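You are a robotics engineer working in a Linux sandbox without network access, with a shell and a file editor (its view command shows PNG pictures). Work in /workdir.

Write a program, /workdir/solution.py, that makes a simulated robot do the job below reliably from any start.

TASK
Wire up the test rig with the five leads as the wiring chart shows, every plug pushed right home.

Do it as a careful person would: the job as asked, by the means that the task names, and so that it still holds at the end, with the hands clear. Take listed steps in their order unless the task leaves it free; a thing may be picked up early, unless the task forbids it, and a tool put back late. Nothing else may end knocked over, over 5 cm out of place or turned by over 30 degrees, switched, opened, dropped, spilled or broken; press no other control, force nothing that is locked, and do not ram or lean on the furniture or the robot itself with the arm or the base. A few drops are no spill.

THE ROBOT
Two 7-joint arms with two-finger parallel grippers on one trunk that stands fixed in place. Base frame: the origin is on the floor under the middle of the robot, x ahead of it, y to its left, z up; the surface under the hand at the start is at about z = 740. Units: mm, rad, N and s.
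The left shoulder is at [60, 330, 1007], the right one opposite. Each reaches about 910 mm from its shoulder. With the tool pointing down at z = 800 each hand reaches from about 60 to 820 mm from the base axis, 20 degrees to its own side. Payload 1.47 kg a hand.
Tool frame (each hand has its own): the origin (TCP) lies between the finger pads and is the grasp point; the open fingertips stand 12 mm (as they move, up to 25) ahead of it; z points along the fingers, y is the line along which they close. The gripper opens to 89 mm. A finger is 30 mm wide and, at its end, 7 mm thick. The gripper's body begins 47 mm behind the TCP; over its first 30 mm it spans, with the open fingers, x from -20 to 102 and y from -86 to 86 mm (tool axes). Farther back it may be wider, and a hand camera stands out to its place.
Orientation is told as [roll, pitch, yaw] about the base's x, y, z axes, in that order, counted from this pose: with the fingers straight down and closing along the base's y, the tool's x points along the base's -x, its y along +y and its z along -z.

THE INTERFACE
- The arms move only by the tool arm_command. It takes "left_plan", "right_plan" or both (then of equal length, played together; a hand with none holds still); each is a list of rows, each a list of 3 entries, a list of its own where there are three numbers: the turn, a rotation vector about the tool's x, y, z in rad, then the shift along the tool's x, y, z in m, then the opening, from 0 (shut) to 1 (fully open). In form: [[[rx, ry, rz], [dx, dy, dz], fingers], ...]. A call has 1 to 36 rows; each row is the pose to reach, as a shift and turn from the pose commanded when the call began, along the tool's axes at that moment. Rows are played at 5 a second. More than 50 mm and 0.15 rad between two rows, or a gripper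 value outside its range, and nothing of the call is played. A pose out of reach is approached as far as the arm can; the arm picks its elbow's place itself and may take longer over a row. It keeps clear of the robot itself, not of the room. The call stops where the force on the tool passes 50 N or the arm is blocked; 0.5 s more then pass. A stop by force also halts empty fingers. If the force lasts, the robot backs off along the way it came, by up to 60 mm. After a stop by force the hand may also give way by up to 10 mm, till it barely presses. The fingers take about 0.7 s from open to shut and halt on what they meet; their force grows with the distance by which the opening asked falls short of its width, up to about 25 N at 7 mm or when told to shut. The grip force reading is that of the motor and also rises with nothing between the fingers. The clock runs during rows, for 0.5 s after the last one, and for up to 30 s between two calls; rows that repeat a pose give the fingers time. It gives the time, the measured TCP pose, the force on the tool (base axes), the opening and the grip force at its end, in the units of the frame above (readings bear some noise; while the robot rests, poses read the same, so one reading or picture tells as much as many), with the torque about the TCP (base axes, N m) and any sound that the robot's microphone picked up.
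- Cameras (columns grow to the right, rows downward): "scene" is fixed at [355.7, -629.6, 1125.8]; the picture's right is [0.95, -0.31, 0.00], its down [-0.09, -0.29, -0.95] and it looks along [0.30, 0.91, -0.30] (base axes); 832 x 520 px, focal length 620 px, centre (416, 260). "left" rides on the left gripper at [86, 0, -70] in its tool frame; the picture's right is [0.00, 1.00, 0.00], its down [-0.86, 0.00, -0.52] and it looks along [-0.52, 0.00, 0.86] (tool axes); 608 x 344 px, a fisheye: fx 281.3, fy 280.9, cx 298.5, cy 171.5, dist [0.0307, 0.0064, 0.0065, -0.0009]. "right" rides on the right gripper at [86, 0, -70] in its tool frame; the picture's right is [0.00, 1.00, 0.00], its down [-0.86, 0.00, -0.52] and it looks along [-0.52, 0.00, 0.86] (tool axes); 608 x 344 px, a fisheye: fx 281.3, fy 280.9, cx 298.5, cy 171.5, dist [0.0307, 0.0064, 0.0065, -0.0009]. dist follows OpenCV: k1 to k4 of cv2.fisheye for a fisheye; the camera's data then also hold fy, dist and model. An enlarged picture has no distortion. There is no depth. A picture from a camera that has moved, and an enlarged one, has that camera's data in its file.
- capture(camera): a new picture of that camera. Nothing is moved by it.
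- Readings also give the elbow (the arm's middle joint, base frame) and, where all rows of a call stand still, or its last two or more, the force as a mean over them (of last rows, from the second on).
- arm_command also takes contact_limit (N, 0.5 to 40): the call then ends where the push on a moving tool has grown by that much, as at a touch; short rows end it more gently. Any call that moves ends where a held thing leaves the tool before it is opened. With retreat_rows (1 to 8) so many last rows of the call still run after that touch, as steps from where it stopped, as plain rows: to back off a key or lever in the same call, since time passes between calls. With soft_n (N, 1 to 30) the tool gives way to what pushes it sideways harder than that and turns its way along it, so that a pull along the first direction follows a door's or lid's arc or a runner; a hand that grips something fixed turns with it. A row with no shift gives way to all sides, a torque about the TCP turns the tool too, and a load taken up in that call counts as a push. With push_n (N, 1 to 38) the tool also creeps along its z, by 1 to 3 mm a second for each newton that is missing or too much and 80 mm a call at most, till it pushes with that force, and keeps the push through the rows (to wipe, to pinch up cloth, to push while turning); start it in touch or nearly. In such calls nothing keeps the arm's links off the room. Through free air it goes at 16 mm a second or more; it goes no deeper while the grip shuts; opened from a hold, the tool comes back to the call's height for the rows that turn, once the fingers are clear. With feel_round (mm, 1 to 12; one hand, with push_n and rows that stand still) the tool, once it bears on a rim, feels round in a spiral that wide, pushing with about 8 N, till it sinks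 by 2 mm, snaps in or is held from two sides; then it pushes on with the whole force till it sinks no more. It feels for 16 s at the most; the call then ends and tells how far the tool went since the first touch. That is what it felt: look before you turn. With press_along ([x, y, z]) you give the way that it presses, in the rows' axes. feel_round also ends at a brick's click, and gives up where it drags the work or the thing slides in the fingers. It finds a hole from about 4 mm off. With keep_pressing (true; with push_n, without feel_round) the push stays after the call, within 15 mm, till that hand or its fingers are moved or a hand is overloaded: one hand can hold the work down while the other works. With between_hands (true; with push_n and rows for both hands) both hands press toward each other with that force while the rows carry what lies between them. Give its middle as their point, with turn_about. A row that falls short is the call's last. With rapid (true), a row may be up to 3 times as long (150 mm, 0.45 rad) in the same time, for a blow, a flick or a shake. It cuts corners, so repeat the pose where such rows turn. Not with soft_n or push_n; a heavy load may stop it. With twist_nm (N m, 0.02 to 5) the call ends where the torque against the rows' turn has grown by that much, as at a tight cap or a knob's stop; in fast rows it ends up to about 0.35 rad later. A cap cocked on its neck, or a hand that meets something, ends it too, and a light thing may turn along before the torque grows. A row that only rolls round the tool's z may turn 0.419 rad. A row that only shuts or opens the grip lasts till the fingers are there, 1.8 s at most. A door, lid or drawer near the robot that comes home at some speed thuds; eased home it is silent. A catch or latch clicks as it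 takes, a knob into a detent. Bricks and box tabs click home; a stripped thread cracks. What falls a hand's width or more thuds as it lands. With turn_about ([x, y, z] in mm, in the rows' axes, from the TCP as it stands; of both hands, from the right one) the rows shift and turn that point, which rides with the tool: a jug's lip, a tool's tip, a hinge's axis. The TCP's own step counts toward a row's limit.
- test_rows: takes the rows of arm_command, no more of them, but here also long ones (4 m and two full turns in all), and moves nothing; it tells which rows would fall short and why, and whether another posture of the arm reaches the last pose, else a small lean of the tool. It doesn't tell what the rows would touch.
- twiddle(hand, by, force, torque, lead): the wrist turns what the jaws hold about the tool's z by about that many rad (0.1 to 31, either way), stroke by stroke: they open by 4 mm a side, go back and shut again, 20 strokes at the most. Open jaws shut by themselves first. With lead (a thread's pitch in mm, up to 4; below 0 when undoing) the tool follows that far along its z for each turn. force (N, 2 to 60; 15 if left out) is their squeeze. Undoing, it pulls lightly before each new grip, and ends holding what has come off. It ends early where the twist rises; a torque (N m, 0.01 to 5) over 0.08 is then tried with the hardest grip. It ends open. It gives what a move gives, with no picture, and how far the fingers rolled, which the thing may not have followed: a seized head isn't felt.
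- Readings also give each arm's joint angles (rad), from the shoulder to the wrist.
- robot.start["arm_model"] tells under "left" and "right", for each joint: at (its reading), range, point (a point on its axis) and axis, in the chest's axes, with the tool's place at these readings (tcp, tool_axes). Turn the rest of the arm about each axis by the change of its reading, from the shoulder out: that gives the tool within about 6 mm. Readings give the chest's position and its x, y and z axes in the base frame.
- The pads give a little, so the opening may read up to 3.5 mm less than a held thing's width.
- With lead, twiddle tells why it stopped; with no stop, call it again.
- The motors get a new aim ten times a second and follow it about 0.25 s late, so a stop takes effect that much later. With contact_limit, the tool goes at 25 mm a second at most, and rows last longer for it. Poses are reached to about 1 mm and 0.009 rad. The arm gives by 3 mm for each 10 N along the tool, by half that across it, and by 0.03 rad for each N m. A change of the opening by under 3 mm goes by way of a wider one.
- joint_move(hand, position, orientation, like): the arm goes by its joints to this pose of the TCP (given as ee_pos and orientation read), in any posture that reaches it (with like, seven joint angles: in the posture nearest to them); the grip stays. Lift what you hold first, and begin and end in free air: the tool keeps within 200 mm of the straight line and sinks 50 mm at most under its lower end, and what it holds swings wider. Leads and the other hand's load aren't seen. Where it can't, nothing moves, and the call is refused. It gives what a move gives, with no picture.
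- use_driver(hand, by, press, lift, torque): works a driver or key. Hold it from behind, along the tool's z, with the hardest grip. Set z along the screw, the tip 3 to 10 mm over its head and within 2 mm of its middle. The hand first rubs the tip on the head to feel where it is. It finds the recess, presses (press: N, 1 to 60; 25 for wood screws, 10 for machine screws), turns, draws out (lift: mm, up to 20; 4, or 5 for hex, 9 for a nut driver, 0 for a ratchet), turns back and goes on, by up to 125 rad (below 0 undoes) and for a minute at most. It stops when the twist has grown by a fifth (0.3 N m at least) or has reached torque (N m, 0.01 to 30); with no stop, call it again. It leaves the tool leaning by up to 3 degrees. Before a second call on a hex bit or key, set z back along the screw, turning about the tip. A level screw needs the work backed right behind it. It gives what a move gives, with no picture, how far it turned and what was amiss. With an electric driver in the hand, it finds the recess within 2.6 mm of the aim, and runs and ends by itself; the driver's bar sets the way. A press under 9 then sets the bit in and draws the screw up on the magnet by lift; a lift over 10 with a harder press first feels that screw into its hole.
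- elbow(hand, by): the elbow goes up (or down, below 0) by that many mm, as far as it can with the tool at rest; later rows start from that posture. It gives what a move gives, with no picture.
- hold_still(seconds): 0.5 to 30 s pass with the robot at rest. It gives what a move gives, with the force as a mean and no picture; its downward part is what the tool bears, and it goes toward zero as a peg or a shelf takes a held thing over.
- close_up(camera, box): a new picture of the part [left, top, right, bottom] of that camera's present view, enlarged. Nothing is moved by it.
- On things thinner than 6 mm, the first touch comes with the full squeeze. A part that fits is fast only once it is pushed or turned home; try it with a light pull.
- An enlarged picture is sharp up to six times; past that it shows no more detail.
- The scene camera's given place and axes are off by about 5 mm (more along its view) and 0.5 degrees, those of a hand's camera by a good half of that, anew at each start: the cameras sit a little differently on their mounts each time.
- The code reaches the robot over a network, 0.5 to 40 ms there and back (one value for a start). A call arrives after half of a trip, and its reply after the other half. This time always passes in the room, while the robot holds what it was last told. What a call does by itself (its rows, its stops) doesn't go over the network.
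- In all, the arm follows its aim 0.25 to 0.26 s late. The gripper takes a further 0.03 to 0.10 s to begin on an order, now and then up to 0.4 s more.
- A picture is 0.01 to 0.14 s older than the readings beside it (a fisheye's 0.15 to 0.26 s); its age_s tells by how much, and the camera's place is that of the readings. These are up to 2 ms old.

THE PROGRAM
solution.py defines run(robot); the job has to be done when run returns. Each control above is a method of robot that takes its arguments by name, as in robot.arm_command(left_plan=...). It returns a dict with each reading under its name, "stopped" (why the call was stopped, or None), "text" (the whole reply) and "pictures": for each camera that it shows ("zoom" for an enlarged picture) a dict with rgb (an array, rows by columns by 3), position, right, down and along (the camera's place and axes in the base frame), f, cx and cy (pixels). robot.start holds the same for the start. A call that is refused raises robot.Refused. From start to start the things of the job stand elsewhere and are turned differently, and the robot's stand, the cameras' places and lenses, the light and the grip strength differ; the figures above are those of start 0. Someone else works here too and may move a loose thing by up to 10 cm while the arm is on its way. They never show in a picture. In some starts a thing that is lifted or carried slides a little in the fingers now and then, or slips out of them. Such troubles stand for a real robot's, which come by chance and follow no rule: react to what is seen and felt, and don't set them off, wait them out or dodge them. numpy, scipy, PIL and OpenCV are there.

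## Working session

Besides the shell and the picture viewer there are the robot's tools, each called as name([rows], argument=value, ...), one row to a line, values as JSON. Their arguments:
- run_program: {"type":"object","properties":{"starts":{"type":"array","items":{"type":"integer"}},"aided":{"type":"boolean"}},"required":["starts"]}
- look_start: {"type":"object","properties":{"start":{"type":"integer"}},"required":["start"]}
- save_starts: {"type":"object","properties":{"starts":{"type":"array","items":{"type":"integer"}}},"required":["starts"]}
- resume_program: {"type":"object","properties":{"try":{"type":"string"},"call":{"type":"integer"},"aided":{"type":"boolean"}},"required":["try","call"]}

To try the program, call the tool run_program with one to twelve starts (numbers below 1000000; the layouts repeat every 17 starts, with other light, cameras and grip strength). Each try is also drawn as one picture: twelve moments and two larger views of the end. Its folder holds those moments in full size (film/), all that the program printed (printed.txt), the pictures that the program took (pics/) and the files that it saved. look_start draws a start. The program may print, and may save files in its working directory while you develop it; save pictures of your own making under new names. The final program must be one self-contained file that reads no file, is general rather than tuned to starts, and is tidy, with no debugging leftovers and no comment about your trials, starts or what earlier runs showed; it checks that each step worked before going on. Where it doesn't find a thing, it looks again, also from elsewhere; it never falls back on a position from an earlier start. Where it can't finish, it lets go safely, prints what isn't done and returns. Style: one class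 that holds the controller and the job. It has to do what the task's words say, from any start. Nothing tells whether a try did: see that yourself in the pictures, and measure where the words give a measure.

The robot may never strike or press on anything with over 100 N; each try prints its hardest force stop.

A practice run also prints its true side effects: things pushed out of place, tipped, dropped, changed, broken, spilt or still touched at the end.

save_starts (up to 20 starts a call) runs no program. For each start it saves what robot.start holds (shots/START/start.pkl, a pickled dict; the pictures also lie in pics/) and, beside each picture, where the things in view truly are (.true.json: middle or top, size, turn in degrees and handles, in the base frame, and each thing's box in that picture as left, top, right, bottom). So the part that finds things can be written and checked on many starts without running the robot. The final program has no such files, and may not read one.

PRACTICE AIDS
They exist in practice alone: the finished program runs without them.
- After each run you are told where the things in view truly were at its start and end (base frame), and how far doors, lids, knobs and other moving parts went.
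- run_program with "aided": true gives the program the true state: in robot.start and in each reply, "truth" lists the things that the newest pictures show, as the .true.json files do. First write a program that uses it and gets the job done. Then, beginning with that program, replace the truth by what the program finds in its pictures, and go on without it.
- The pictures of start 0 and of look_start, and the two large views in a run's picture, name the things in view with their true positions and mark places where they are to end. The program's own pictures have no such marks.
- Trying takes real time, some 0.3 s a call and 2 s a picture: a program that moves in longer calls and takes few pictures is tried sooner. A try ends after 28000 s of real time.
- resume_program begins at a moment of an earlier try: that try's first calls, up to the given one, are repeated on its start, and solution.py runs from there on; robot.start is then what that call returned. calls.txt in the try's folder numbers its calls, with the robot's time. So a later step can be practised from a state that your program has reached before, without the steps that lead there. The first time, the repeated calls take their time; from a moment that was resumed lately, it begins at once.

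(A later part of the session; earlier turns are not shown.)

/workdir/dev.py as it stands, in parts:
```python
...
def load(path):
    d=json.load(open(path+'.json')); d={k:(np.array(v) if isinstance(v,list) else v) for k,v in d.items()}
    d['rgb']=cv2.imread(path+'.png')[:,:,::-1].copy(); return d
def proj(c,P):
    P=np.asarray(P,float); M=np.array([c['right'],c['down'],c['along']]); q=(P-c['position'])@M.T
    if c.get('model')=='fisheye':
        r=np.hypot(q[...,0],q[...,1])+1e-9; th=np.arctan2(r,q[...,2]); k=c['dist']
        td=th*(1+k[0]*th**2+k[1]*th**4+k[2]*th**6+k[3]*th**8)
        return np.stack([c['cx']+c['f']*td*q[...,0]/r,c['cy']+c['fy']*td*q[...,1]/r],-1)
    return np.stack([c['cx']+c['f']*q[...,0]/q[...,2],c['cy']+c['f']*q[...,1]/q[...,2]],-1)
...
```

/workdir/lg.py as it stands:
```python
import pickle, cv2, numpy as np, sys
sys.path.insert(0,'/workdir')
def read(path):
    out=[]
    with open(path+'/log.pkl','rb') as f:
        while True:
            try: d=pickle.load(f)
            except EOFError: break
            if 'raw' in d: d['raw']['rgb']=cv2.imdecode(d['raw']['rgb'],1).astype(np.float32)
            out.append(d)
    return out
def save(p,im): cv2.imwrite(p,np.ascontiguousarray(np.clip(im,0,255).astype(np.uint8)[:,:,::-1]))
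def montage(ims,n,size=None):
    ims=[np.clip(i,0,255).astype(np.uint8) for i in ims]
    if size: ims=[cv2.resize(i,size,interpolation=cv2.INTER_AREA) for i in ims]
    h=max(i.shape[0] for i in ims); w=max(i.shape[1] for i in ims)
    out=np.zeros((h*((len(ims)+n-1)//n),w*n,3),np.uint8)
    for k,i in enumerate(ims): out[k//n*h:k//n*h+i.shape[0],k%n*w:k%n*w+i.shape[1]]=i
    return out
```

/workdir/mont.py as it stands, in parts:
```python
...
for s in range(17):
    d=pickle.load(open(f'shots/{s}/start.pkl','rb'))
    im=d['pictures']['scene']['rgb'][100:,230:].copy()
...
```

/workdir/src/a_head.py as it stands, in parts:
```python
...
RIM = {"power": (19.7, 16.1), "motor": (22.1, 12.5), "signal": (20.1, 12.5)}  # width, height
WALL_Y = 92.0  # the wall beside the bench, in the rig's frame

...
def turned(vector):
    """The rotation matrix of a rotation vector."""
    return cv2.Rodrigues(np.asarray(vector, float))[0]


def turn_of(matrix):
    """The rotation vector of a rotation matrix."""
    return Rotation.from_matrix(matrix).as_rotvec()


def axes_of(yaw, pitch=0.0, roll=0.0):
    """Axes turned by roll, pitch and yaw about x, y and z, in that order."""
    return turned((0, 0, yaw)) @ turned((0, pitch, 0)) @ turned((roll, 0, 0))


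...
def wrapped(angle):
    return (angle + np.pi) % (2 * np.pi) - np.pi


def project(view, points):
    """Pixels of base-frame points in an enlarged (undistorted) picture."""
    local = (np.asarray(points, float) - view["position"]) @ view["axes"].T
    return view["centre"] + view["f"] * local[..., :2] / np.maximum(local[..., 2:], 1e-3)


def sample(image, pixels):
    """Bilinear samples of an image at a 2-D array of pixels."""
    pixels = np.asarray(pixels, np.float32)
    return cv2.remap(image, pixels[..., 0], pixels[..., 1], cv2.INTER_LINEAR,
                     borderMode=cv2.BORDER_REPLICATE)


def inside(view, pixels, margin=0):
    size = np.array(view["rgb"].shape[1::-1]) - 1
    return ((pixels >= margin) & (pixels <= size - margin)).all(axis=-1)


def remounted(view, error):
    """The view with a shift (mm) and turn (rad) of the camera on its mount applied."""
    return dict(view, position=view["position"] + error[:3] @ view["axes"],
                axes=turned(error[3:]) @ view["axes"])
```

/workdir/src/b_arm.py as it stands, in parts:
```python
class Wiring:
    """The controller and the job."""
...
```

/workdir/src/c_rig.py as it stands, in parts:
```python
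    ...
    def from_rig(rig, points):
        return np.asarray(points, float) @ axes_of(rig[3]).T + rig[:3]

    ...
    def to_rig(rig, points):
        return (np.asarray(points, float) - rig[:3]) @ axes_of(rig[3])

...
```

View /workdir/tmp/a.png

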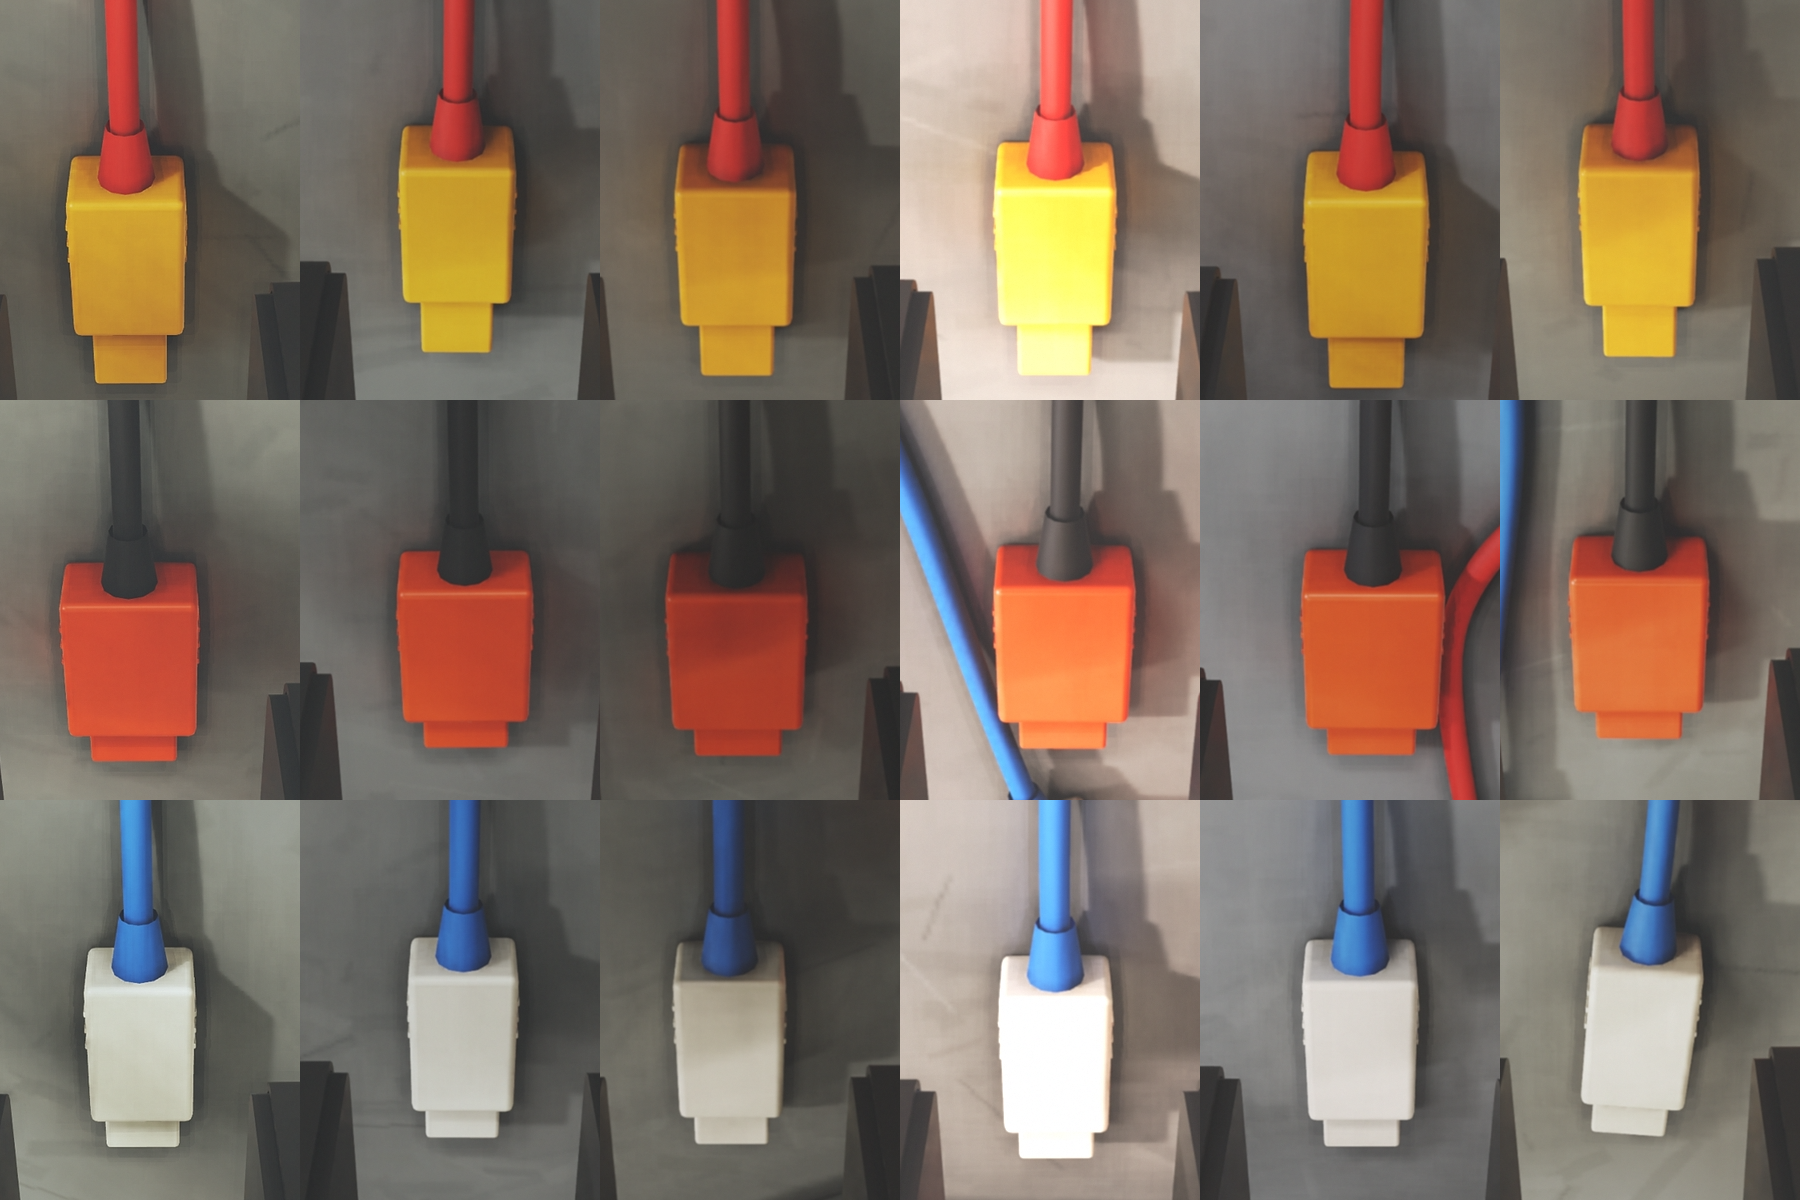

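View /workdir/tmp/b.png

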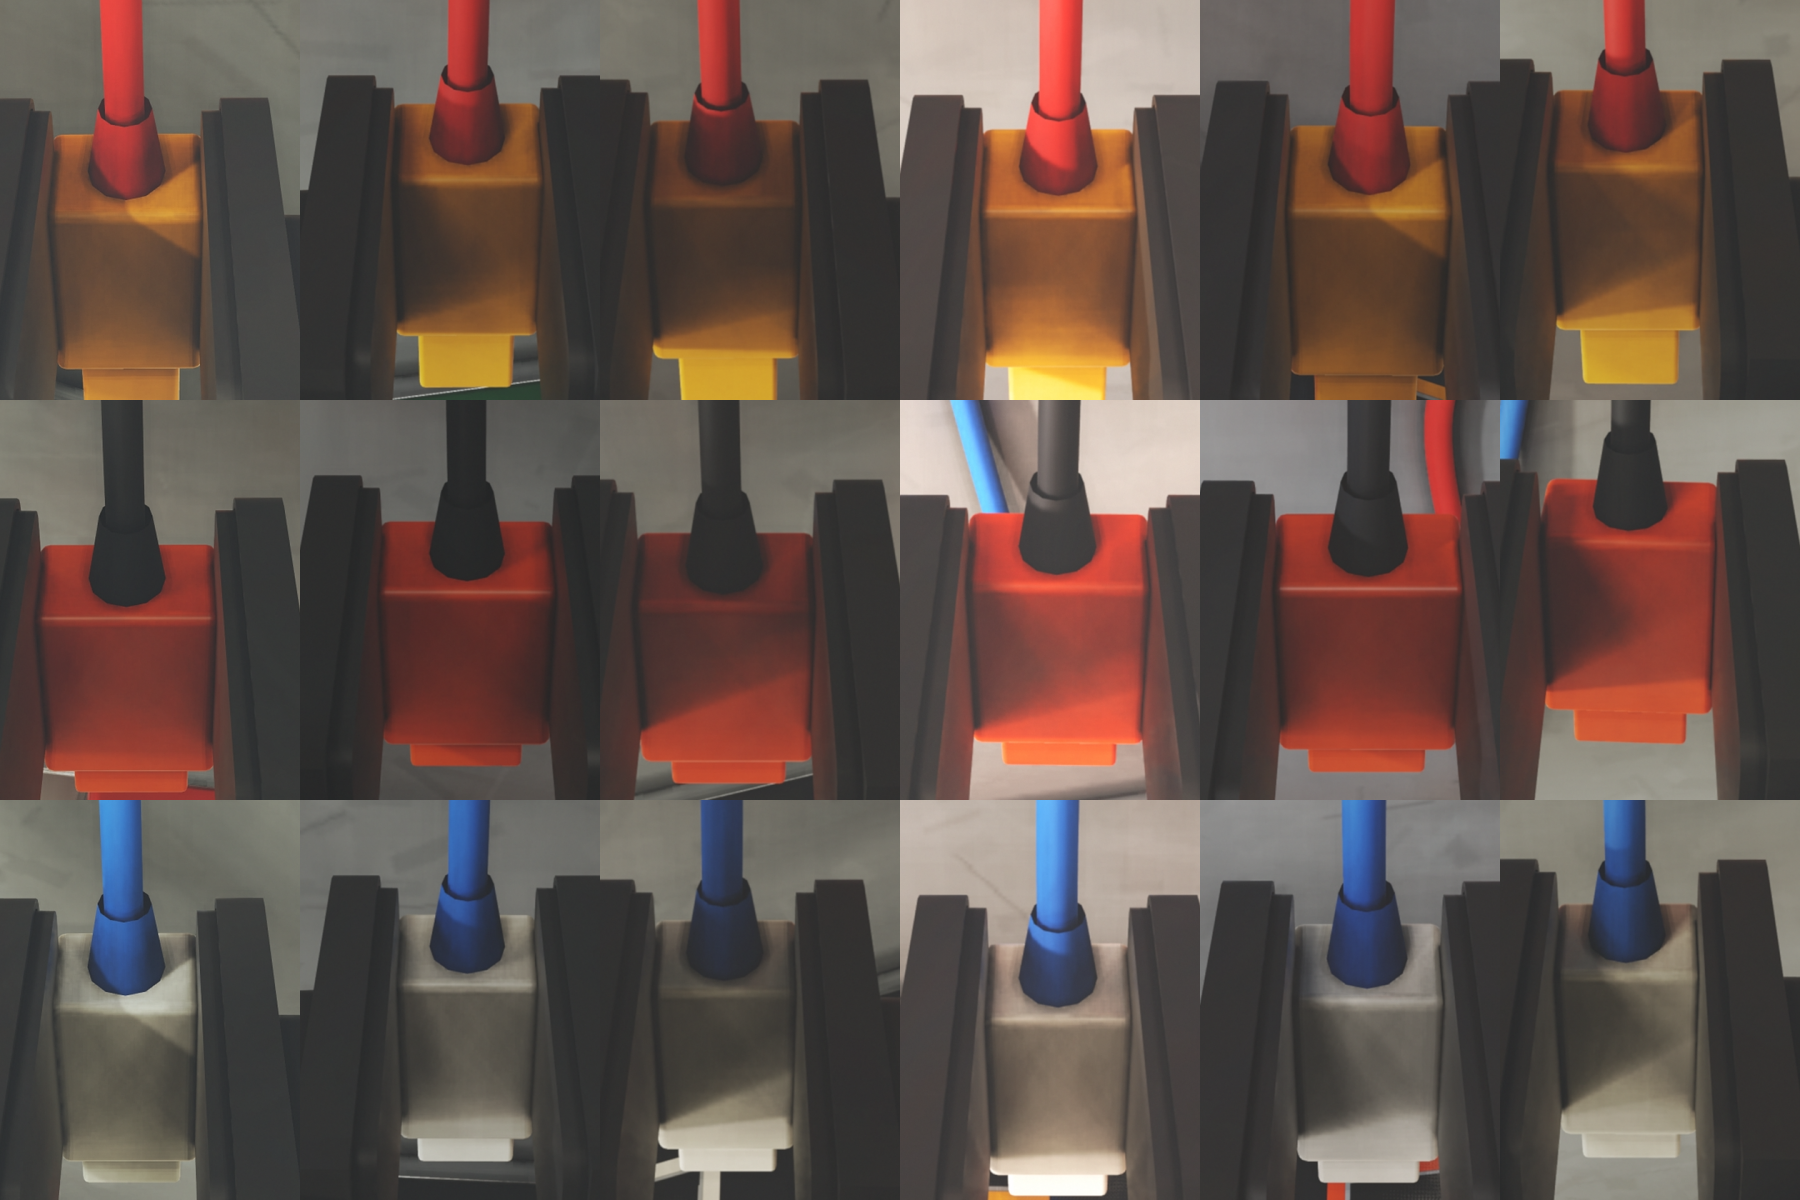

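save_starts(starts=[17,18,19,20,21,22,23,24,25,26,27,28,29,30,31,32,33,34,35,36])

```text
shots/17: start.pkl, pics/000_scene.true.json, pics/000_right.true.json, pics/000_left.true.json
shots/18: start.pkl, pics/000_scene.true.json, pics/000_right.true.json, pics/000_left.true.json
shots/19: start.pkl, pics/000_scene.true.json, pics/000_right.true.json, pics/000_left.true.json
shots/20: start.pkl, pics/000_scene.true.json, pics/000_right.true.json, pics/000_left.true.json
shots/21: start.pkl, pics/000_scene.true.json, pics/000_right.true.json, pics/000_left.true.json
shots/22: start.pkl, pics/000_scene.true.json, pics/000_right.true.json, pics/000_left.true.json
shots/23: start.pkl, pics/000_scene.true.json, pics/000_right.true.json, pics/000_left.true.json
shots/24: start.pkl, pics/000_scene.true.json, pics/000_right.true.json, pics/000_left.true.json
shots/25: start.pkl, pics/000_scene.true.json, pics/000_right.true.json, pics/000_left.true.json
shots/26: start.pkl, pics/000_scene.true.json, pics/000_right.true.json, pics/000_left.true.json
shots/27: start.pkl, pics/000_scene.true.json, pics/000_right.true.json, pics/000_left.true.json
shots/28: start.pkl, pics/000_scene.true.json, pics/000_right.true.json, pics/000_left.true.json
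shots/29: start.pkl, pics/000_scene.true.json, pics/000_right.true.json, pics/000_left.true.json
shots/30: start.pkl, pics/000_scene.true.json, pics/000_right.true.json, pics/000_left.true.json
shots/31: start.pkl, pics/000_scene.true.json, pics/000_right.true.json, pics/000_left.true.json
shots/32: start.pkl, pics/000_scene.true.json, pics/000_right.true.json, pics/000_left.true.json
shots/33: start.pkl, pics/000_scene.true.json, pics/000_right.true.json, pics/000_left.true.json
shots/34: start.pkl, pics/000_scene.true.json, pics/000_right.true.json, pics/000_left.true.json
shots/35: start.pkl, pics/000_scene.true.json, pics/000_right.true.json, pics/000_left.true.json
shots/36: start.pkl, pics/000_scene.true.json, pics/000_right.true.json, pics/000_left.true.json
```

save_starts(starts=[37,38,39,40,41,42,43,44,45,46,47,48,49,50,51,52,53,54,55,56])

```text
shots/37: start.pkl, pics/000_scene.true.json, pics/000_right.true.json, pics/000_left.true.json
shots/38: start.pkl, pics/000_scene.true.json, pics/000_right.true.json, pics/000_left.true.json
shots/39: start.pkl, pics/000_scene.true.json, pics/000_right.true.json, pics/000_left.true.json
shots/40: start.pkl, pics/000_scene.true.json, pics/000_right.true.json, pics/000_left.true.json
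shots/41: start.pkl, pics/000_scene.true.json, pics/000_right.true.json, pics/000_left.true.json
shots/42: start.pkl, pics/000_scene.true.json, pics/000_right.true.json, pics/000_left.true.json
shots/43: start.pkl, pics/000_scene.true.json, pics/000_right.true.json, pics/000_left.true.json
shots/44: start.pkl, pics/000_scene.true.json, pics/000_right.true.json, pics/000_left.true.json
shots/45: start.pkl, pics/000_scene.true.json, pics/000_right.true.json, pics/000_left.true.json
shots/46: start.pkl, pics/000_scene.true.json, pics/000_right.true.json, pics/000_left.true.json
shots/47: start.pkl, pics/000_scene.true.json, pics/000_right.true.json, pics/000_left.true.json
shots/48: start.pkl, pics/000_scene.true.json, pics/000_right.true.json, pics/000_left.true.json
shots/49: start.pkl, pics/000_scene.true.json, pics/000_right.true.json, pics/000_left.true.json
shots/50: start.pkl, pics/000_scene.true.json, pics/000_right.true.json, pics/000_left.true.json
shots/51: start.pkl, pics/000_scene.true.json, pics/000_right.true.json, pics/000_left.true.json
shots/52: start.pkl, pics/000_scene.true.json, pics/000_right.true.json, pics/000_left.true.json
shots/53: start.pkl, pics/000_scene.true.json, pics/000_right.true.json, pics/000_left.true.json
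shots/54: start.pkl, pics/000_scene.true.json, pics/000_right.true.json, pics/000_left.true.json
shots/55: start.pkl, pics/000_scene.true.json, pics/000_right.true.json, pics/000_left.true.json
shots/56: start.pkl, pics/000_scene.true.json, pics/000_right.true.json, pics/000_left.true.json
```

```bash
cd /workdir; python - <<'E'
from dev import *
import glob,os
rows=[]
for s in range(57):
    st=pickle.load(open(f'shots/{s}/start.pkl','rb'))
    T=[]
    for f in glob.glob(f'shots/{s}/pics/*.true.json'):
        j=json.load(open(f)); j=j if isinstance(j,list) else j.get('things',j)
        T+=[t['centre'] for t in j if 'plug' in t['name']]
    T=np.array(T); out=[]
    for cam in ('left','right'):
        c=load(f'shots/{s}/pics/000_{cam}')
        P=np.array([[t[0]+dx,t[1]+dy,740] for t in T for dx in (-60,-40,-20) for dy in (-30,30) if t[1]>-100])
        uv=proj(c,P).round().astype(int); ok=(uv[:,0]>0)&(uv[:,0]<607)&(uv[:,1]>0)&(uv[:,1]<220)
        v=c['rgb'][uv[ok,1],uv[ok,0]]
        out.append(np.percentile(v,75,axis=0).astype(int).tolist() if ok.sum()>5 else None)
    rows.append((s,out))
print('; '.join(f"{s}:{o[0]}{o[1]}".replace(' ','') for s,o in rows))
E
```

```text
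0:[99,106,103][115,116,112]; 1:[154,158,148][155,142,127]; 2:[110,111,107][99,96,93]; 3:[152,141,129][146,135,124]; 4:[154,156,151][156,165,165]; 5:[146,153,151][117,124,121]; 6:[222,206,193][126,116,108]; 7:[150,148,148][134,136,140]; 8:[131,134,133][138,127,127]; 9:[189,183,172][168,158,142]; 10:[146,147,150][125,134,140]; 11:[145,142,142][141,137,130]; 12:[122,112,99][138,126,114]; 13:[162,160,161][189,186,180]; 14:[187,185,169][140,126,111]; 15:[150,149,144][123,126,121]; 16:[153,151,149][113,112,111]; 17:[140,132,128][95,96,95]; 18:[149,159,162][133,134,137]; 19:[191,190,188][133,129,129]; 20:[166,159,147][150,133,119]; 21:[148,138,126][137,128,118]; 22:[133,133,132][130,131,130]; 23:[164,150,133][116,103,90]; 24:[155,156,152][132,133,126]; 25:[130,132,129][137,131,132]; 26:[149,143,138][100,96,91]; 27:[166,165,160][135,137,135]; 28:[167,163,154][169,155,142]; 29:[139,143,145][126,129,130]; 30:[193,188,179][140,141,134]; 31:[114,119,126][111,114,114]; 32:[131,123,118][143,141,140]; 33:[131,123,116][133,124,117]; 34:[183,178,176][159,154,155]; 35:[159,159,157][149,142,136]; 36:[147,150,150][137,143,145]; 37:[142,143,150][139,137,138]; 38:[178,188,193][137,134,129]; 39:[142,138,127][152,145,130]; 40:[174,171,163][118,123,122]; 41:[131,135,139][147,148,154]; 42:[176,164,151][162,146,126]; 43:[138,131,125][129,113,105]; 44:[186,188,188][148,143,138]; 45:[129,130,130][110,110,111]; 46:[140,139,132][130,127,119]; 47:[165,165,157][159,167,165]; 48:[139,145,146][146,150,151]; 49:[156,146,141][150,140,131]; 50:[116,110,108][129,120,114]; 51:[146,149,146][140,144,144]; 52:[143,142,133][127,127,121]; 53:[132,130,128][113,108,103]; 54:[150,150,149][123,127,130]; 55:[151,156,151][123,128,127]; 56:[164,160,163][138,135,130]
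```

```bash
cd /workdir; cat > src/d_plug.py <<'E'
    # ---------------------------------------------------------------- seeing plugs

    @staticmethod
    def outline(view, kind, origin, axes):
        """Points of a plug's silhouette (in its own frame, one rounding radius inside its
        surface) and their outward directions in the picture."""
        (length, width, height), (nose, nose_width, nose_height) = PLUG[kind]
        boxes = [(-length, 0, width, height, ROUNDING), (-2, nose, nose_width, nose_height, ROUNDING / 2),
                 (-length - 14, -length, 8.6, 8.6, 0)]
        hulls = []
        for back, front, wide, high, radius in boxes:
            corners = np.array(list(itertools.product(
                (back + radius, front - radius), (radius - wide / 2, wide / 2 - radius),
                (radius - high / 2, high / 2 - radius))))
            pixels = project(view, origin + corners @ axes.T).astype(np.float32)
            order = cv2.convexHull(pixels, returnPoints=False).ravel()
            hulls.append((corners[order], pixels[order], radius))
        scale = view["f"] / np.linalg.norm(origin - view["position"])
        found = []
        for index, (corners, pixels, radius) in enumerate(hulls[:2]):
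            for a, b in zip(range(len(corners)), np.roll(range(len(corners)), -1)):
                run = pixels[b] - pixels[a]
                count = int(np.linalg.norm(run) / scale / 0.8)
                for part in (np.arange(count) + 0.5) / max(count, 1):
                    normal = np.array([run[1], -run[0]]) / np.linalg.norm(run)
                    pixel = pixels[a] + part * run + normal * radius * scale
                    if all(cv2.pointPolygonTest(hull, pixel.tolist(), True) < -(edge + 0.4) * scale
                           for other, (_, hull, edge) in enumerate(hulls) if other != index):
                        found.append([*(corners[a] + part * (corners[b] - corners[a])), *normal, radius])
        found = np.array(found)
        return found[:, :3], found[:, 3:5], found[:, 5]

    @staticmethod
    def on_outline(view, outline, origin, axes):
        """The pixels of an outline at one pose or a stack of poses, and pixels per mm there."""
        points, normals, radii = outline
        points = origin[..., None, :] + points @ np.swapaxes(axes, -1, -2)
        scale = view["f"] / ((points - view["position"]) @ view["axes"][2])
        return project(view, points) + normals * (radii * scale)[..., None], scale

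    def fit_plug(self, view, kind, origin, axes, freedom, usable=None):
        """Fit a plug's pose to the edges in a picture. `freedom` holds the expected errors along
        and about the plug's axes. Gives the pose and the share of the outline that was found."""
        def posed(values):
            return origin + axes @ (values[:3] * freedom[:3]), axes @ turned(values[3:] * freedom[3:])

        values = np.zeros(6)
        pixel = np.linalg.norm(origin - view["position"]) / view["f"]  # in mm
        for reach in (2.0, 1.2, 0.8, 0.6):
            outline = self.outline(view, kind, *posed(values))
            if usable is not None:
                outline = tuple(part[usable(outline[0])] for part in outline)
            normals = outline[1]
            pixels, scale = self.on_outline(view, outline, *posed(values))
            steps = np.linspace(-1, 1, 41) * (reach + 2 * pixel)
            colours = sample(view["rgb"], pixels[:, None] + normals[:, None] * (scale[:, None] * steps)[..., None])
            blur = max(0.12, 0.5 * pixel) / (steps[1] - steps[0])
            slopes = gaussian_filter1d(np.sqrt(colours), blur, axis=1, order=1, mode="nearest")
            strength = np.linalg.norm(slopes, axis=-1) * blur
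            peak = (strength * np.exp(-0.7 * (steps / steps[-1]) ** 2)).argmax(axis=1)
            crest = np.where(np.abs(np.arange(41) - peak[:, None]) <= 1.5 * blur + 1, strength, 0) ** 3 + 1e-12
            edges = pixels + normals * (scale * (crest @ steps) / crest.sum(axis=1))[:, None]
            weight = np.minimum(strength[np.arange(len(peak)), peak] / 0.35, 1)
            noise = 0.1 + 0.4 * pixel

            def misses(values):
                return ((self.on_outline(view, outline, *posed(values))[0] - edges) * normals).sum(axis=1) / scale

            for _ in range(4):
                miss = misses(values)
                slope = np.transpose([misses(values + step) - miss for step in np.eye(6) * 0.01]) / 0.01
                trust = weight / (1 + (miss / (noise * reach / 0.6)) ** 2) ** 2 / noise ** 2 / 4
                values = values - np.linalg.solve((slope.T * trust) @ slope + np.eye(6),
                                                  (slope.T * trust) @ miss + values)
        self.dbg = (edges, pixels, weight, misses(values), noise)
        return *posed(values), np.mean(weight * (np.abs(misses(values)) < 2 * noise))

E
python - <<'E'
s=open('/workdir/src/a_head.py').read()
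s=s.replace('WALL_Y = 92.0','''# Length, width and height of a plug's body and nose. A plug's frame has its origin where the two
# meet, and x along the nose.
PLUG = {"power": ((26.0, 17.0, 13.0), (13.0, 12.5, 9.0)),
        "motor": ((26.0, 20.0, 12.0), (9.0, 14.5, 5.0)),
        "signal": ((26.0, 16.0, 12.0), (9.0, 12.5, 5.0))}
ROUNDING = 1.0
WALL_Y = 92.0''')
open('/workdir/src/a_head.py','w').write(s)
E
cat > off.py <<'E'
import glob, numpy as np, cv2, pickle
from lg import *
np.set_printoptions(precision=2, suppress=True, linewidth=170)
src=''.join(open(f).read() for f in sorted(glob.glob('/workdir/src/[a-z]_*.py')) if not f.split('/')[-1].startswith('t_'))
exec(compile(src,'sol','exec'))
class FakeRobot:
    start=pickle.load(open('/workdir/shots/0/start.pkl','rb'))
W=Wiring(FakeRobot())
KIND={'yellow':'power','orange':'motor','white':'signal'}
def view_of(d): return dict(remounted(d['raw'],d['mount']),raw=d['raw'])
def true_pose(t):
    k=KIND[t['name'].split()[0]]; yaw=np.radians(t['yaw']+90); R=axes_of(yaw)
    o=np.array(t['centre'])+R[:,0]*((PLUG[k][0][0]-PLUG[k][1][0])/2); o[2]=740+PLUG[k][0][2]/2
    return k,o,R
RUNS=['008_start0','008_start5','009_start1','009_start2','009_start3','009_start6','009_start7','009_start8','009_start9','009_start11']
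def draw(v,W,z=1):
    im=np.clip(v['rgb'],0,255).astype(np.uint8).copy()
    e,p,w,m,n=W.dbg
    for a,b,c,d in zip(e,p,w,m):
        cv2.circle(im,tuple((a*16).astype(int).tolist()),20,(0,255,0) if abs(d)<2*n else (255,0,255),-1,cv2.LINE_AA,4)
    return im
E
cat > t1.py <<'E'
from off import *
from scipy.optimize import least_squares
import time
data={k:[] for k in PLUG}
for r in RUNS:
    for d in read('runs/'+r):
        if d['note'] and d['note'][0]=='hover':
            k,o,R=true_pose(d['note'][1]); v=view_of(d); data[k].append((r,v,o,R))
F=np.array([3,3,0.3,0.01,0.01,0.1])
ims=[]
for k in PLUG:
  for it in range(3):
    obs=[]
    for r,v,o,R in data[k]:
        o2,R2,q=W.fit_plug(v,k,o,R,F); o2,R2,q=W.fit_plug(v,k,np.r_[o2[:2],o[2]],axes_of(np.arctan2(R2[1,0],R2[0,0])),F)
        ol=W.outline(v,k,o2,R2); e=W.dbg
        if it==2: print(r,k,R.T@(o2-o),turn_of(R.T@R2)*100,round(q,2))
        if it==2 and r in RUNS[2:6]: ims.append(draw(v,W)[130:530,150:450])
        pts=ol[0]
        if len(pts)==len(e[3]): obs.append((pts,ol[1],e[3],ol[2]))
    P=np.concatenate([o[0] for o in obs]);N=np.concatenate([o[1] for o in obs]);M=np.concatenate([o[2] for o in obs]);Rr=np.concatenate([o[3] for o in obs])
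    nose=Rr<0.9*ROUNDING
    g={'bside':~nose&(abs(N[:,0])>.8),'brear':~nose&(N[:,1]<-.8),'bfront':~nose&(N[:,1]>.8),'nside':nose&(abs(N[:,0])>.8),'nfront':nose&(N[:,1]>.8)}
    med={a:np.median(M[b]) for a,b in g.items()}
    print(k,PLUG[k],{a:round(b,2) for a,b in med.items()})
    b,n=map(list,PLUG[k]); n[1]-=2*med['nside']; n[2]-=2*(med['nfront']-med['bfront'])/0.72
    PLUG[k]=(tuple(b),tuple(np.round(n,2).tolist()))
save('tmp/a.png',montage(ims,6))
E
time python t1.py
```

```text
power ((26.0, 17.0, 13.0), (13.0, 12.5, 9.0)) {'bside': np.float64(-0.03), 'brear': np.float64(0.48), 'bfront': np.float64(-0.31), 'nside': np.float64(0.39), 'nfront': np.float64(0.01)}
power ((26.0, 17.0, 13.0), (13.0, 11.71, 8.13)) {'bside': np.float64(-0.03), 'brear': np.float64(0.12), 'bfront': np.float64(0.04), 'nside': np.float64(0.01), 'nfront': np.float64(0.01)}
008_start0 power [ 0.8  -0.39  0.03] [-0.05  0.41  0.14] 1.0
008_start5 power [ 0.47 -0.99  0.06] [-0.13  0.5  -0.97] 1.0
009_start1 power [-1.1   0.15  0.01] [-0.1   0.36 -0.17] 1.0
009_start2 power [-0.86 -0.47 -0.08] [-0.07  0.45 -0.72] 0.94
009_start3 power [-0.4   0.51  0.05] [-0.05  0.41 -0.43] 1.0
009_start6 power [0.1  0.17 0.07] [-0.04  0.49 -0.84] 1.0
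009_start7 power [-0.44  0.95  0.  ] [-0.05  0.46  0.02] 1.0
009_start8 power [-0.95  0.28 -0.1 ] [-0.05  0.29  0.65] 0.95
009_start9 power [-0.04 -0.05  0.12] [-0.16  0.36 -0.58] 1.0
009_start11 power [-1.18  0.26 -0.  ] [-0.06  0.44  0.13] 0.94
power ((26.0, 17.0, 13.0), (13.0, 11.7, 8.2)) {'bside': np.float64(-0.03), 'brear': np.float64(0.15), 'bfront': np.float64(0.02), 'nside': np.float64(0.0), 'nfront': np.float64(0.01)}
motor ((26.0, 20.0, 12.0), (9.0, 14.5, 5.0)) {'bside': np.float64(-0.03), 'brear': np.float64(0.33), 'bfront': np.float64(-0.08), 'nside': np.float64(0.24), 'nfront': np.float64(0.03)}
motor ((26.0, 20.0, 12.0), (9.0, 14.01, 4.68)) {'bside': np.float64(-0.03), 'brear': np.float64(0.19), 'bfront': np.float64(0.02), 'nside': np.float64(0.01), 'nfront': np.float64(0.01)}
008_start0 motor [ 0.58 -0.76 -0.02] [-0.07  0.26 -0.03] 0.96
008_start5 motor [-0.64 -0.38  0.05] [-0.08  0.78 -0.4 ] 1.0
009_start1 motor [-0.36  0.71 -0.02] [-0.09  0.66  0.43] 1.0
009_start2 motor [-0.14  0.23 -0.07] [-0.07  0.68  0.8 ] 1.0
009_start3 motor [-0.1   0.26  0.09] [-0.07  0.34 -0.17] 0.93
009_start6 motor [-0.4   0.12  0.04] [-0.05  0.5  -0.52] 1.0
009_start7 motor [-0.46  1.07 -0.06] [0.03 0.74 0.09] 1.0
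009_start8 motor [ 0.11  0.01 -0.02] [-0.19  0.49  0.1 ] 0.96
009_start9 motor [-0.27  0.15  0.08] [ 0.03  0.63 -0.8 ] 1.0
009_start11 motor [-0.25  0.17  0.03] [-0.05  0.45 -0.02] 0.9
motor ((26.0, 20.0, 12.0), (9.0, 13.99, 4.72)) {'bside': np.float64(-0.03), 'brear': np.float64(0.21), 'bfront': np.float64(0.01), 'nside': np.float64(0.0), 'nfront': np.float64(0.02)}
signal ((26.0, 16.0, 12.0), (9.0, 12.5, 5.0)) {'bside': np.float64(-0.03), 'brear': np.float64(0.21), 'bfront': np.float64(-0.1), 'nside': np.float64(0.28), 'nfront': np.float64(0.01)}
signal ((26.0, 16.0, 12.0), (9.0, 11.94, 4.67)) {'bside': np.float64(-0.03), 'brear': np.float64(0.16), 'bfront': np.float64(-0.01), 'nside': np.float64(-0.0), 'nfront': np.float64(0.01)}
008_start0 signal [-0.13 -0.24 -0.01] [-0.08  0.07  0.05] 0.96
008_start5 signal [ 0.5  -0.63  0.08] [-0.08  0.37 -0.04] 1.0
009_start1 signal [-1.08  0.33  0.05] [-0.06  0.25  0.16] 1.0
009_start2 signal [-0.27 -0.28  0.01] [-0.09  0.38 -0.19] 1.0
009_start3 signal [0.55 0.61 0.05] [-0.07  0.25 -0.78] 0.97
009_start6 signal [ 0.32 -0.44  0.05] [-0.12  0.43 -0.  ] 1.0
009_start7 signal [ 0.12  0.72 -0.01] [-0.09  0.32  0.55] 1.0
009_start8 signal [ 0.12 -0.35  0.  ] [-0.1   0.36 -2.61] 0.99
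009_start9 signal [-0.8  -0.52  0.09] [-0.63  0.21 -9.48] 0.88
009_start11 signal [0.22 0.35 0.01] [-0.1   0.28 -0.98] 0.95
signal ((26.0, 16.0, 12.0), (9.0, 11.94, 4.61)) {'bside': np.float64(-0.03), 'brear': np.float64(0.15), 'bfront': np.float64(0.0), 'nside': np.float64(0.01), 'nfront': np.float64(0.01)}
real	0m8.542s
user	0m7.801s
sys	0m0.478s
```

```bash
cd /workdir; python - <<'E'
s=open('/workdir/src/a_head.py').read()
s=s.replace('(13.0, 12.5, 9.0)','(13.0, 11.7, 8.1)').replace('(9.0, 14.5, 5.0)','(9.0, 14.0, 4.5)').replace('(9.0, 12.5, 5.0)','(9.0, 12.0, 4.5)').replace('ROUNDING = 1.0','ROUNDING = 1.2')
open('/workdir/src/a_head.py','w').write(s)
E
cat > t2.py <<'E'
from off import *
# colour statistics of plugs and cables in the surveys
for r in RUNS:
    L=[d for d in read('runs/'+r) if d['note']=='survey']
    out={}
    for d in L:
        v=view_of(d); rig=d['rig']
        g=np.array([(x,y,0) for x in range(-240,-20,10) for y in range(-540,40,10)],float); px=project(v,W.from_rig(rig,g)); ok=inside(v,px,3)
        bench=np.median(sample(v['rgb'],px[ok][None])[0],axis=0); out.setdefault('bench',[]).append(bench)
        for t in d['truth']:
            if 'plug' in t['name']:
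                k,o,R=true_pose(t)
                for nm,p in ((k,(-13,0,6)),(k[0]+'c',(-40,0,0.5))):
                    px=project(v,o+R@p)
                    if inside(v,px,5): out.setdefault(nm,[]).append(sample(v['rgb'],px[None,None])[0,0])
    print(r[4:],' '.join(f"{k}:{np.median(out[k],axis=0).astype(int)}" for k in ('bench','power','motor','signal','pc','mc','sc')))
E
python t2.py
```

```text
start0 bench:[93 98 97] power:[162 133  47] motor:[148  62  40] signal:[183 191 191] pc:[108  43  42] mc:[33 35 36] sc:[ 53  99 155]
start5 bench:[124 131 130] power:[208 182  54] motor:[204  96  52] signal:[214 218 213] pc:[154  56  53] mc:[48 50 49] sc:[ 56 100 157]
start1 bench:[155 156 145] power:[226 204  82] motor:[218 102  62] signal:[229 236 238] pc:[196  67  61] mc:[63 64 62] sc:[ 65 117 176]
start2 bench:[112 111 107] power:[198 160  52] motor:[195  94  61] signal:[209 209 204] pc:[154  56  53] mc:[49 50 50] sc:[ 55  92 150]
start3 bench:[138 134 123] power:[232 193  65] motor:[213  96  62] signal:[230 224 212] pc:[213  81  72] mc:[66 64 61] sc:[ 79 125 188]
start6 bench:[223 208 197] power:[254 254 168] motor:[254 211 149] signal:[254 254 254] pc:[254 111  98] mc:[125 113 109] sc:[126 190 246]
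start7 bench:[157 154 153] power:[227 199  89] motor:[236 152 102] signal:[226 223 220] pc:[211  88  83] mc:[74 73 74] sc:[ 87 149 210]
start8 bench:[126 128 127] power:[188 164  79] motor:[180 114  83] signal:[195 200 198] pc:[142  56  54] mc:[41 42 42] sc:[ 50  85 136]
start9 bench:[155 152 140] power:[224 199 100] motor:[220 152 103] signal:[231 231 225] pc:[207  78  69] mc:[74 71 67] sc:[ 89 149 200]
start11 bench:[119 117 114] power:[184 154  66] motor:[186  97  68] signal:[188 189 193] pc:[155  62  59] mc:[49 48 49] sc:[ 73 130 182]
```

```bash
cd /workdir; cat > src/e_survey.py <<'E'
    @staticmethod
    def bench_grid(height):
        """The points of the bench map, one a millimetre, in the rig's frame."""
        x, y = np.meshgrid(np.arange(MAP_X[0], MAP_X[1]), np.arange(MAP_Y[0], MAP_Y[1]), indexing="ij")
        return np.stack([x, y, np.full(x.shape, height)], axis=-1).astype(float)

    @staticmethod
    def on_map(image, points):
        """Samples of a bench map at a 2-D array of places (x, y)."""
        return sample(image, np.asarray(points)[..., 1::-1] - (MAP_Y[0], MAP_X[0]))

    def colour_maps(self, view, rig, height):
        """Maps from 0 to 1 of what looks like a plug or a cable of each kind at that height."""
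        grid = self.bench_grid(height)
        pixels = project(view, self.from_rig(rig, grid))
        seen = inside(view, pixels, 1)
        image = sample(view["rgb"], pixels)
        mat = seen & (grid[..., 0] > -240) & (grid[..., 0] < -10) & (grid[..., 1] > -590) & (grid[..., 1] < 50)
        image *= 100 / np.median(image[mat], axis=0)
        grey = np.where(seen & (grid[..., 0] < -6), image.mean(axis=-1), 100)
        around = cv2.medianBlur(np.clip(grey, 0, 255).astype(np.uint8), 51) + np.float32(5)
        red, green, blue = np.moveaxis(image / around[..., None], -1, 0)
        least, most = np.minimum(red, blue), np.maximum(red, blue)
        maps = {"warm": (red - blue - 0.15) / 0.2 * np.clip((green - blue) / 0.08, 0, 1),
                "white": (least - 0.99) / 0.08,
                "power": (red - green - 2 * np.maximum(green - blue - 0.06, 0) - 0.1) / 0.25,
                "motor": (0.72 - most) / 0.15,
                "signal": (blue - red - 0.1) / 0.25}
        return {name: (np.clip(values, 0, 1) * seen).astype(np.float32) for name, values in maps.items()}

    def find_plugs(self, view, rig):
        """The plugs that lie on the bench in a picture."""
        maps = self.colour_maps(view, rig, 8)
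        grid = self.bench_grid(0)[::2, ::2, :2]
        yaws = np.linspace(-np.pi, np.pi, 40, endpoint=False)
        ahead = np.stack([np.cos(yaws), np.sin(yaws)], axis=-1)
        plugs = []
        for kind, ((length, width, height), (nose, _, _)) in PLUG.items():
            body = cv2.GaussianBlur(maps["white" if kind == "signal" else "warm"], (0, 0), 1.5)
            cable = cv2.GaussianBlur(cv2.dilate(maps[kind], np.ones((3, 3))), (0, 0), 1.0)
            thick = cv2.GaussianBlur(body, (0, 0), 4)[::2, ::2] > 0.55
            places = grid[thick & (grid[..., 0] > -285) & (grid[..., 0] < -10)]
            if not len(places):
                continue

            def mean(image, *spots):
                return np.mean([self.on_map(image, places[:, None] + x * ahead + y * ahead[:, ::-1] * (-1, 1))
                                for x, y in spots], axis=0)

            side, back = width / 2 - 3, -length / 2
            filled = mean(body, *itertools.product((-9, 0, 9), (-side, side)), (nose / 2 - back, 0))
            free = 1 - mean(body, *itertools.product((-6, 6), (-side - 10, side + 10)), (nose + 6 - back, 0),
                            (back - 9, side + 2), (back - 9, -side - 2))
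            scores = filled * free * mean(cable, (back - 7, 0), (back - 12, 0), (back - 19, 0))
            while scores.max() > 0.3:
                index, turn = np.unravel_index(scores.argmax(), scores.shape)
                score, place = scores.max(), places[index]
                scores[np.linalg.norm(places - place, axis=1) < 14] = 0
                origin = self.from_rig(rig, np.r_[place + ahead[turn] * length / 2, height / 2])
                origin, axes, share = self.search_plug(view, kind, origin, rig[3] + yaws[turn])
                if share > 0.55:
                    plugs.append(self.plug_record(rig, kind, origin, axes, share + score))
        return plugs

    def search_plug(self, view, kind, origin, yaw):
        """Fit a plug that lies within a few millimetres of this place."""
        blurred = cv2.GaussianBlur(np.sqrt(view["rgb"]), (0, 0),
                                   0.5 * view["f"] / np.linalg.norm(origin - view["position"]))
        half = np.array([PLUG[kind][0][0] / 2, 0, 0])
        middle = origin - axes_of(yaw) @ half
        shifts = np.array([(x, y, 0) for x in range(-4, 5) for y in range(-4, 5)])
        best = (-1, None, None)
        for axes in map(axes_of, yaw + np.linspace(-0.24, 0.24, 9)):
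            outline = self.outline(view, kind, middle + axes @ half, axes)
            origins = middle + axes @ half + shifts
            pixels, scale = self.on_outline(view, outline, origins, axes)
            step = outline[1] * scale[..., None]
            contrast = np.linalg.norm(sample(blurred, pixels + step) - sample(blurred, pixels - step), axis=-1)
            scores = np.sqrt(contrast).mean(axis=1)
            if scores.max() > best[0]:
                best = (scores.max(), origins[scores.argmax()], axes)
        return self.fit_plug(view, kind, *best[1:], np.array([3, 3, 0.4, 0.03, 0.03, 0.1]))

    def plug_record(self, rig, kind, origin, axes, quality):
        """A plug as the planner sees it: the middle of its body and its yaw, in the rig's frame."""
        middle = self.to_rig(rig, origin - axes[:, 0] * PLUG[kind][0][0] / 2)
        return {"kind": kind, "at": middle[:2], "z": middle[2], "quality": quality,
                "yaw": wrapped(np.arctan2(axes[1, 0], axes[0, 0]) - rig[3])}

E
python - <<'E'
s=open('/workdir/src/a_head.py').read()
s=s.replace('WALL_Y = 92.0','''MAP_X, MAP_Y = (-360, 10), (-720, 100)  # the part of the bench that is mapped
WALL_Y = 92.0''')
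open('/workdir/src/a_head.py','w').write(s)
E
cat > t3.py <<'E'
from off import *
import time
for r in RUNS:
    for d in [d for d in read('runs/'+r) if d['note']=='survey']:
        v=view_of(d); rig=d['rig']; t0=time.time()
        P=W.find_plugs(v,rig); t0=time.time()-t0
        s=''
        for t in d['truth']:
            if 'plug' in t['name']:
                k,o,R=true_pose(t); T=W.plug_record(rig,k,o,R,0)
                if not inside(v,project(v,o),25): continue
                m=[p for p in P if p['kind']==k and np.linalg.norm(p['at']-T['at'])<8]
                if not m: s+=f' MISS({k},{T["at"]})'; continue
                p=m[0]; p['ok']=1; s+=f" {k[0]}({np.linalg.norm(p['at']-T['at']):.1f},{wrapped(p['yaw']-T['yaw'])*100:.0f},{p['quality']:.1f})"
        print(r[4:],f'{t0:.1f}s',s,[(p['kind'],p['at'].round(),round(float(p['quality']),1)) for p in P if 'ok' not in p])
E
python t3.py
```

```text
start0 3.2s  p(2.3,0,1.9) p(2.0,0,2.0) m(2.6,-1,1.6) m(2.5,-1,1.7) s(1.5,-0,1.9) s(1.7,-0,1.8) [('power', array([-72., -75.]), 1.2), ('power', array([-79., -12.]), 1.1), ('motor', array([ -66., -112.]), 1.0)]
start0 2.4s  p(1.9,0,2.0) p(2.1,0,1.7) s(1.5,1,2.0) s(1.8,1,2.0) s(1.4,-1,1.8) s(2.0,-1,1.8) [('power', array([-123., -395.]), 1.1), ('motor', array([-119., -392.]), 1.1), ('signal', array([ -97., -322.]), 1.1)]
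start5 6.0s  p(1.2,-1,2.0) p(1.0,0,1.9) m(1.0,-1,1.9) m(1.3,-0,1.7) s(1.6,0,1.9) s(1.5,0,1.8) [('power', array([ -44., -356.]), 1.7), ('power', array([-159.,  -96.]), 1.2), ('motor', array([ -39., -356.]), 1.3), ('motor', array([-19.,  71.]), 1.2), ('motor', array([ -74., -186.]), 1.2), ('motor', array([ -72., -122.]), 1.2)]
start5 3.1s  p(1.3,1,2.0) p(1.5,-1,2.0) s(1.5,-0,2.0) s(1.0,0,2.0) s(1.3,1,1.8) s(0.5,-1,1.9) [('power', array([ -54., -353.]), 1.2)]
start1 4.0s  p(0.9,-0,2.0) p(1.2,-0,2.0) m(1.0,0,2.0) m(1.5,-0,1.9) s(1.2,-0,1.9) s(1.2,-0,1.9) [('power', array([-131.,   15.]), 1.1), ('power', array([ -79., -177.]), 1.2), ('power', array([ -86., -178.]), 1.1), ('motor', array([-85., -35.]), 1.4), ('motor', array([-130.,   71.]), 1.2), ('motor', array([-31.,  71.]), 1.1), ('motor', array([-97., -38.]), 1.1)]
start1 2.5s  p(1.3,1,2.0) p(1.1,-1,1.9) s(0.9,0,2.0) s(1.3,-1,1.9) s(1.7,-1,1.9) [('power', array([-119., -376.]), 1.2), ('motor', array([ -71., -427.]), 1.4), ('signal', array([-139., -237.]), 1.4)]
start2 3.7s  p(1.1,0,2.0) p(0.7,0,2.0) m(0.7,1,2.0) m(0.8,1,1.7) s(1.1,0,1.8) s(0.8,2,1.6) [('power', array([-109., -202.]), 1.1), ('motor', array([-139., -144.]), 1.0)]
start2 1.7s  p(1.5,-0,2.0) p(0.7,0,2.0) s(1.5,-1,2.0) s(1.0,1,2.0) s(1.4,-0,1.7) s(1.4,0,1.6) [('power', array([-103., -388.]), 1.2), ('signal', array([-100., -285.]), 1.2), ('signal', array([-105., -346.]), 0.9)]
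start3 3.7s  p(1.8,-0,2.0) p(1.4,0,2.0) m(0.6,-1,1.9) m(0.3,0,1.9) s(0.4,0,1.9) s(0.3,-0,1.6) [('power', array([-253.,  -25.]), 1.0), ('motor', array([-114.,   19.]), 1.3)]
start3 2.9s  p(0.6,-1,2.0) p(0.7,-1,1.8) s(1.9,-0,2.0) s(1.3,-0,2.0) s(0.8,0,2.0) s(0.7,-1,1.6) [('power', array([-123., -398.]), 1.2), ('motor', array([-123., -397.]), 1.0), ('signal', array([-158., -470.]), 1.2), ('signal', array([ -50., -257.]), 1.0)]
start6 3.3s  p(0.5,-0,2.0) p(0.6,-1,2.0) m(0.4,-1,1.9) m(0.5,-1,1.9) s(0.9,2,2.0) s(1.1,2,1.8) [('motor', array([-120.,   72.]), 1.2), ('motor', array([-129.,   72.]), 1.2), ('motor', array([ -88., -123.]), 1.2), ('motor', array([-107., -117.]), 1.0), ('motor', array([-120., -188.]), 1.0)]
start6 2.1s  MISS(power,[-125.68 -367.26]) MISS(power,[-112.62 -429.24]) s(0.5,1,1.8) s(0.5,1,1.5) [('power', array([-253., -399.]), 1.1), ('power', array([-254., -392.]), 0.9)]
start7 3.9s  p(0.7,-1,2.0) p(0.7,0,2.0) m(1.0,-0,2.0) m(0.5,1,1.7) s(0.5,1,2.0) s(0.4,1,1.7) [('power', array([-61., -78.]), 1.2), ('power', array([-137., -126.]), 1.2), ('power', array([-134., -193.]), 1.1), ('power', array([-136., -194.]), 1.0), ('motor', array([-76., -15.]), 1.3), ('motor', array([-57., -75.]), 1.0), ('motor', array([-159., -132.]), 0.9)]
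start7 3.3s  p(1.1,-1,2.0) p(1.0,-0,2.0) s(0.3,1,2.0) s(0.5,-1,2.0) s(0.5,-0,2.0) [('power', array([-253., -394.]), 1.0), ('motor', array([-136., -429.]), 1.2)]
start8 4.8s  p(1.4,0,2.0) p(1.7,1,2.0) m(1.7,1,1.8) m(1.1,1,2.0) s(1.3,0,1.9) s(1.2,0,1.6) [('power', array([-104.,   71.]), 1.1), ('power', array([-151.,   71.]), 1.1), ('power', array([-54.,  47.]), 1.0), ('power', array([-119., -108.]), 1.1), ('motor', array([-122., -173.]), 1.1), ('motor', array([-74., -15.]), 1.0), ('motor', array([-44.,  42.]), 1.0), ('motor', array([-128., -106.]), 1.0)]
start8 2.3s  p(1.2,1,2.0) p(1.0,1,1.9) s(1.2,0,2.0) s(1.4,1,1.9) s(1.5,1,1.7) [('power', array([-125., -355.]), 1.2), ('motor', array([-120., -359.]), 1.0)]
start9 5.4s  p(0.7,-0,2.0) p(0.1,-0,2.0) m(0.4,-1,1.7) m(0.4,3,1.8) s(1.0,-1,1.7) [('power', array([-252.,    5.]), 0.9), ('motor', array([-102.,   22.]), 1.2), ('motor', array([-165., -218.]), 1.1), ('signal', array([-143., -328.]), 1.6), ('signal', array([-215., -274.]), 1.0)]
start9 3.3s  p(0.4,1,2.0) p(0.3,1,2.0) m(0.5,-1,1.9) s(0.8,-0,2.0) s(0.8,0,2.0) s(1.0,-0,1.9) s(1.2,0,1.9) [('power', array([-130., -446.]), 1.2), ('power', array([-104., -384.]), 0.9), ('motor', array([-117., -446.]), 1.0), ('motor', array([-110., -383.]), 0.9)]
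start11 4.5s  p(2.0,-0,2.0) p(1.9,0,2.0) m(1.5,-0,1.8) m(1.3,0,1.7) s(1.2,-1,1.8) [('power', array([-174., -280.]), 1.2), ('motor', array([-129.,   72.]), 1.2), ('motor', array([-182., -275.]), 1.1), ('motor', array([-109.,   14.]), 1.0), ('signal', array([ -79., -355.]), 1.8), ('signal', array([ -87., -355.]), 0.9)]
start11 2.8s  p(2.2,-1,2.0) p(1.2,-1,1.8) m(1.0,-0,2.0) s(1.2,-2,2.0) s(1.2,-1,2.0) s(1.7,0,1.9) s(1.5,0,1.7) [('power', array([-154., -397.]), 1.1), ('power', array([-173., -275.]), 1.0), ('motor', array([-153., -395.]), 1.1)]
```

```bash
cd /workdir; cat > t4.py <<'E'
from off import *
ims=[]
for r,i in (('009_start6',7),('009_start9',7)):
    d=read('runs/'+r)[i]; v=view_of(d); M=W.colour_maps(v,d['rig'],8)
    ims+= [v['rgb'][:500], np.dstack([M['warm'],M['white'],0*M['white']])[:,:608]*255, np.dstack([M['power'],M['motor'],M['signal']])[:,:608]*255]
save('tmp/a.png',montage(ims,3))
E
python t4.py
```

```text
(no output)
```

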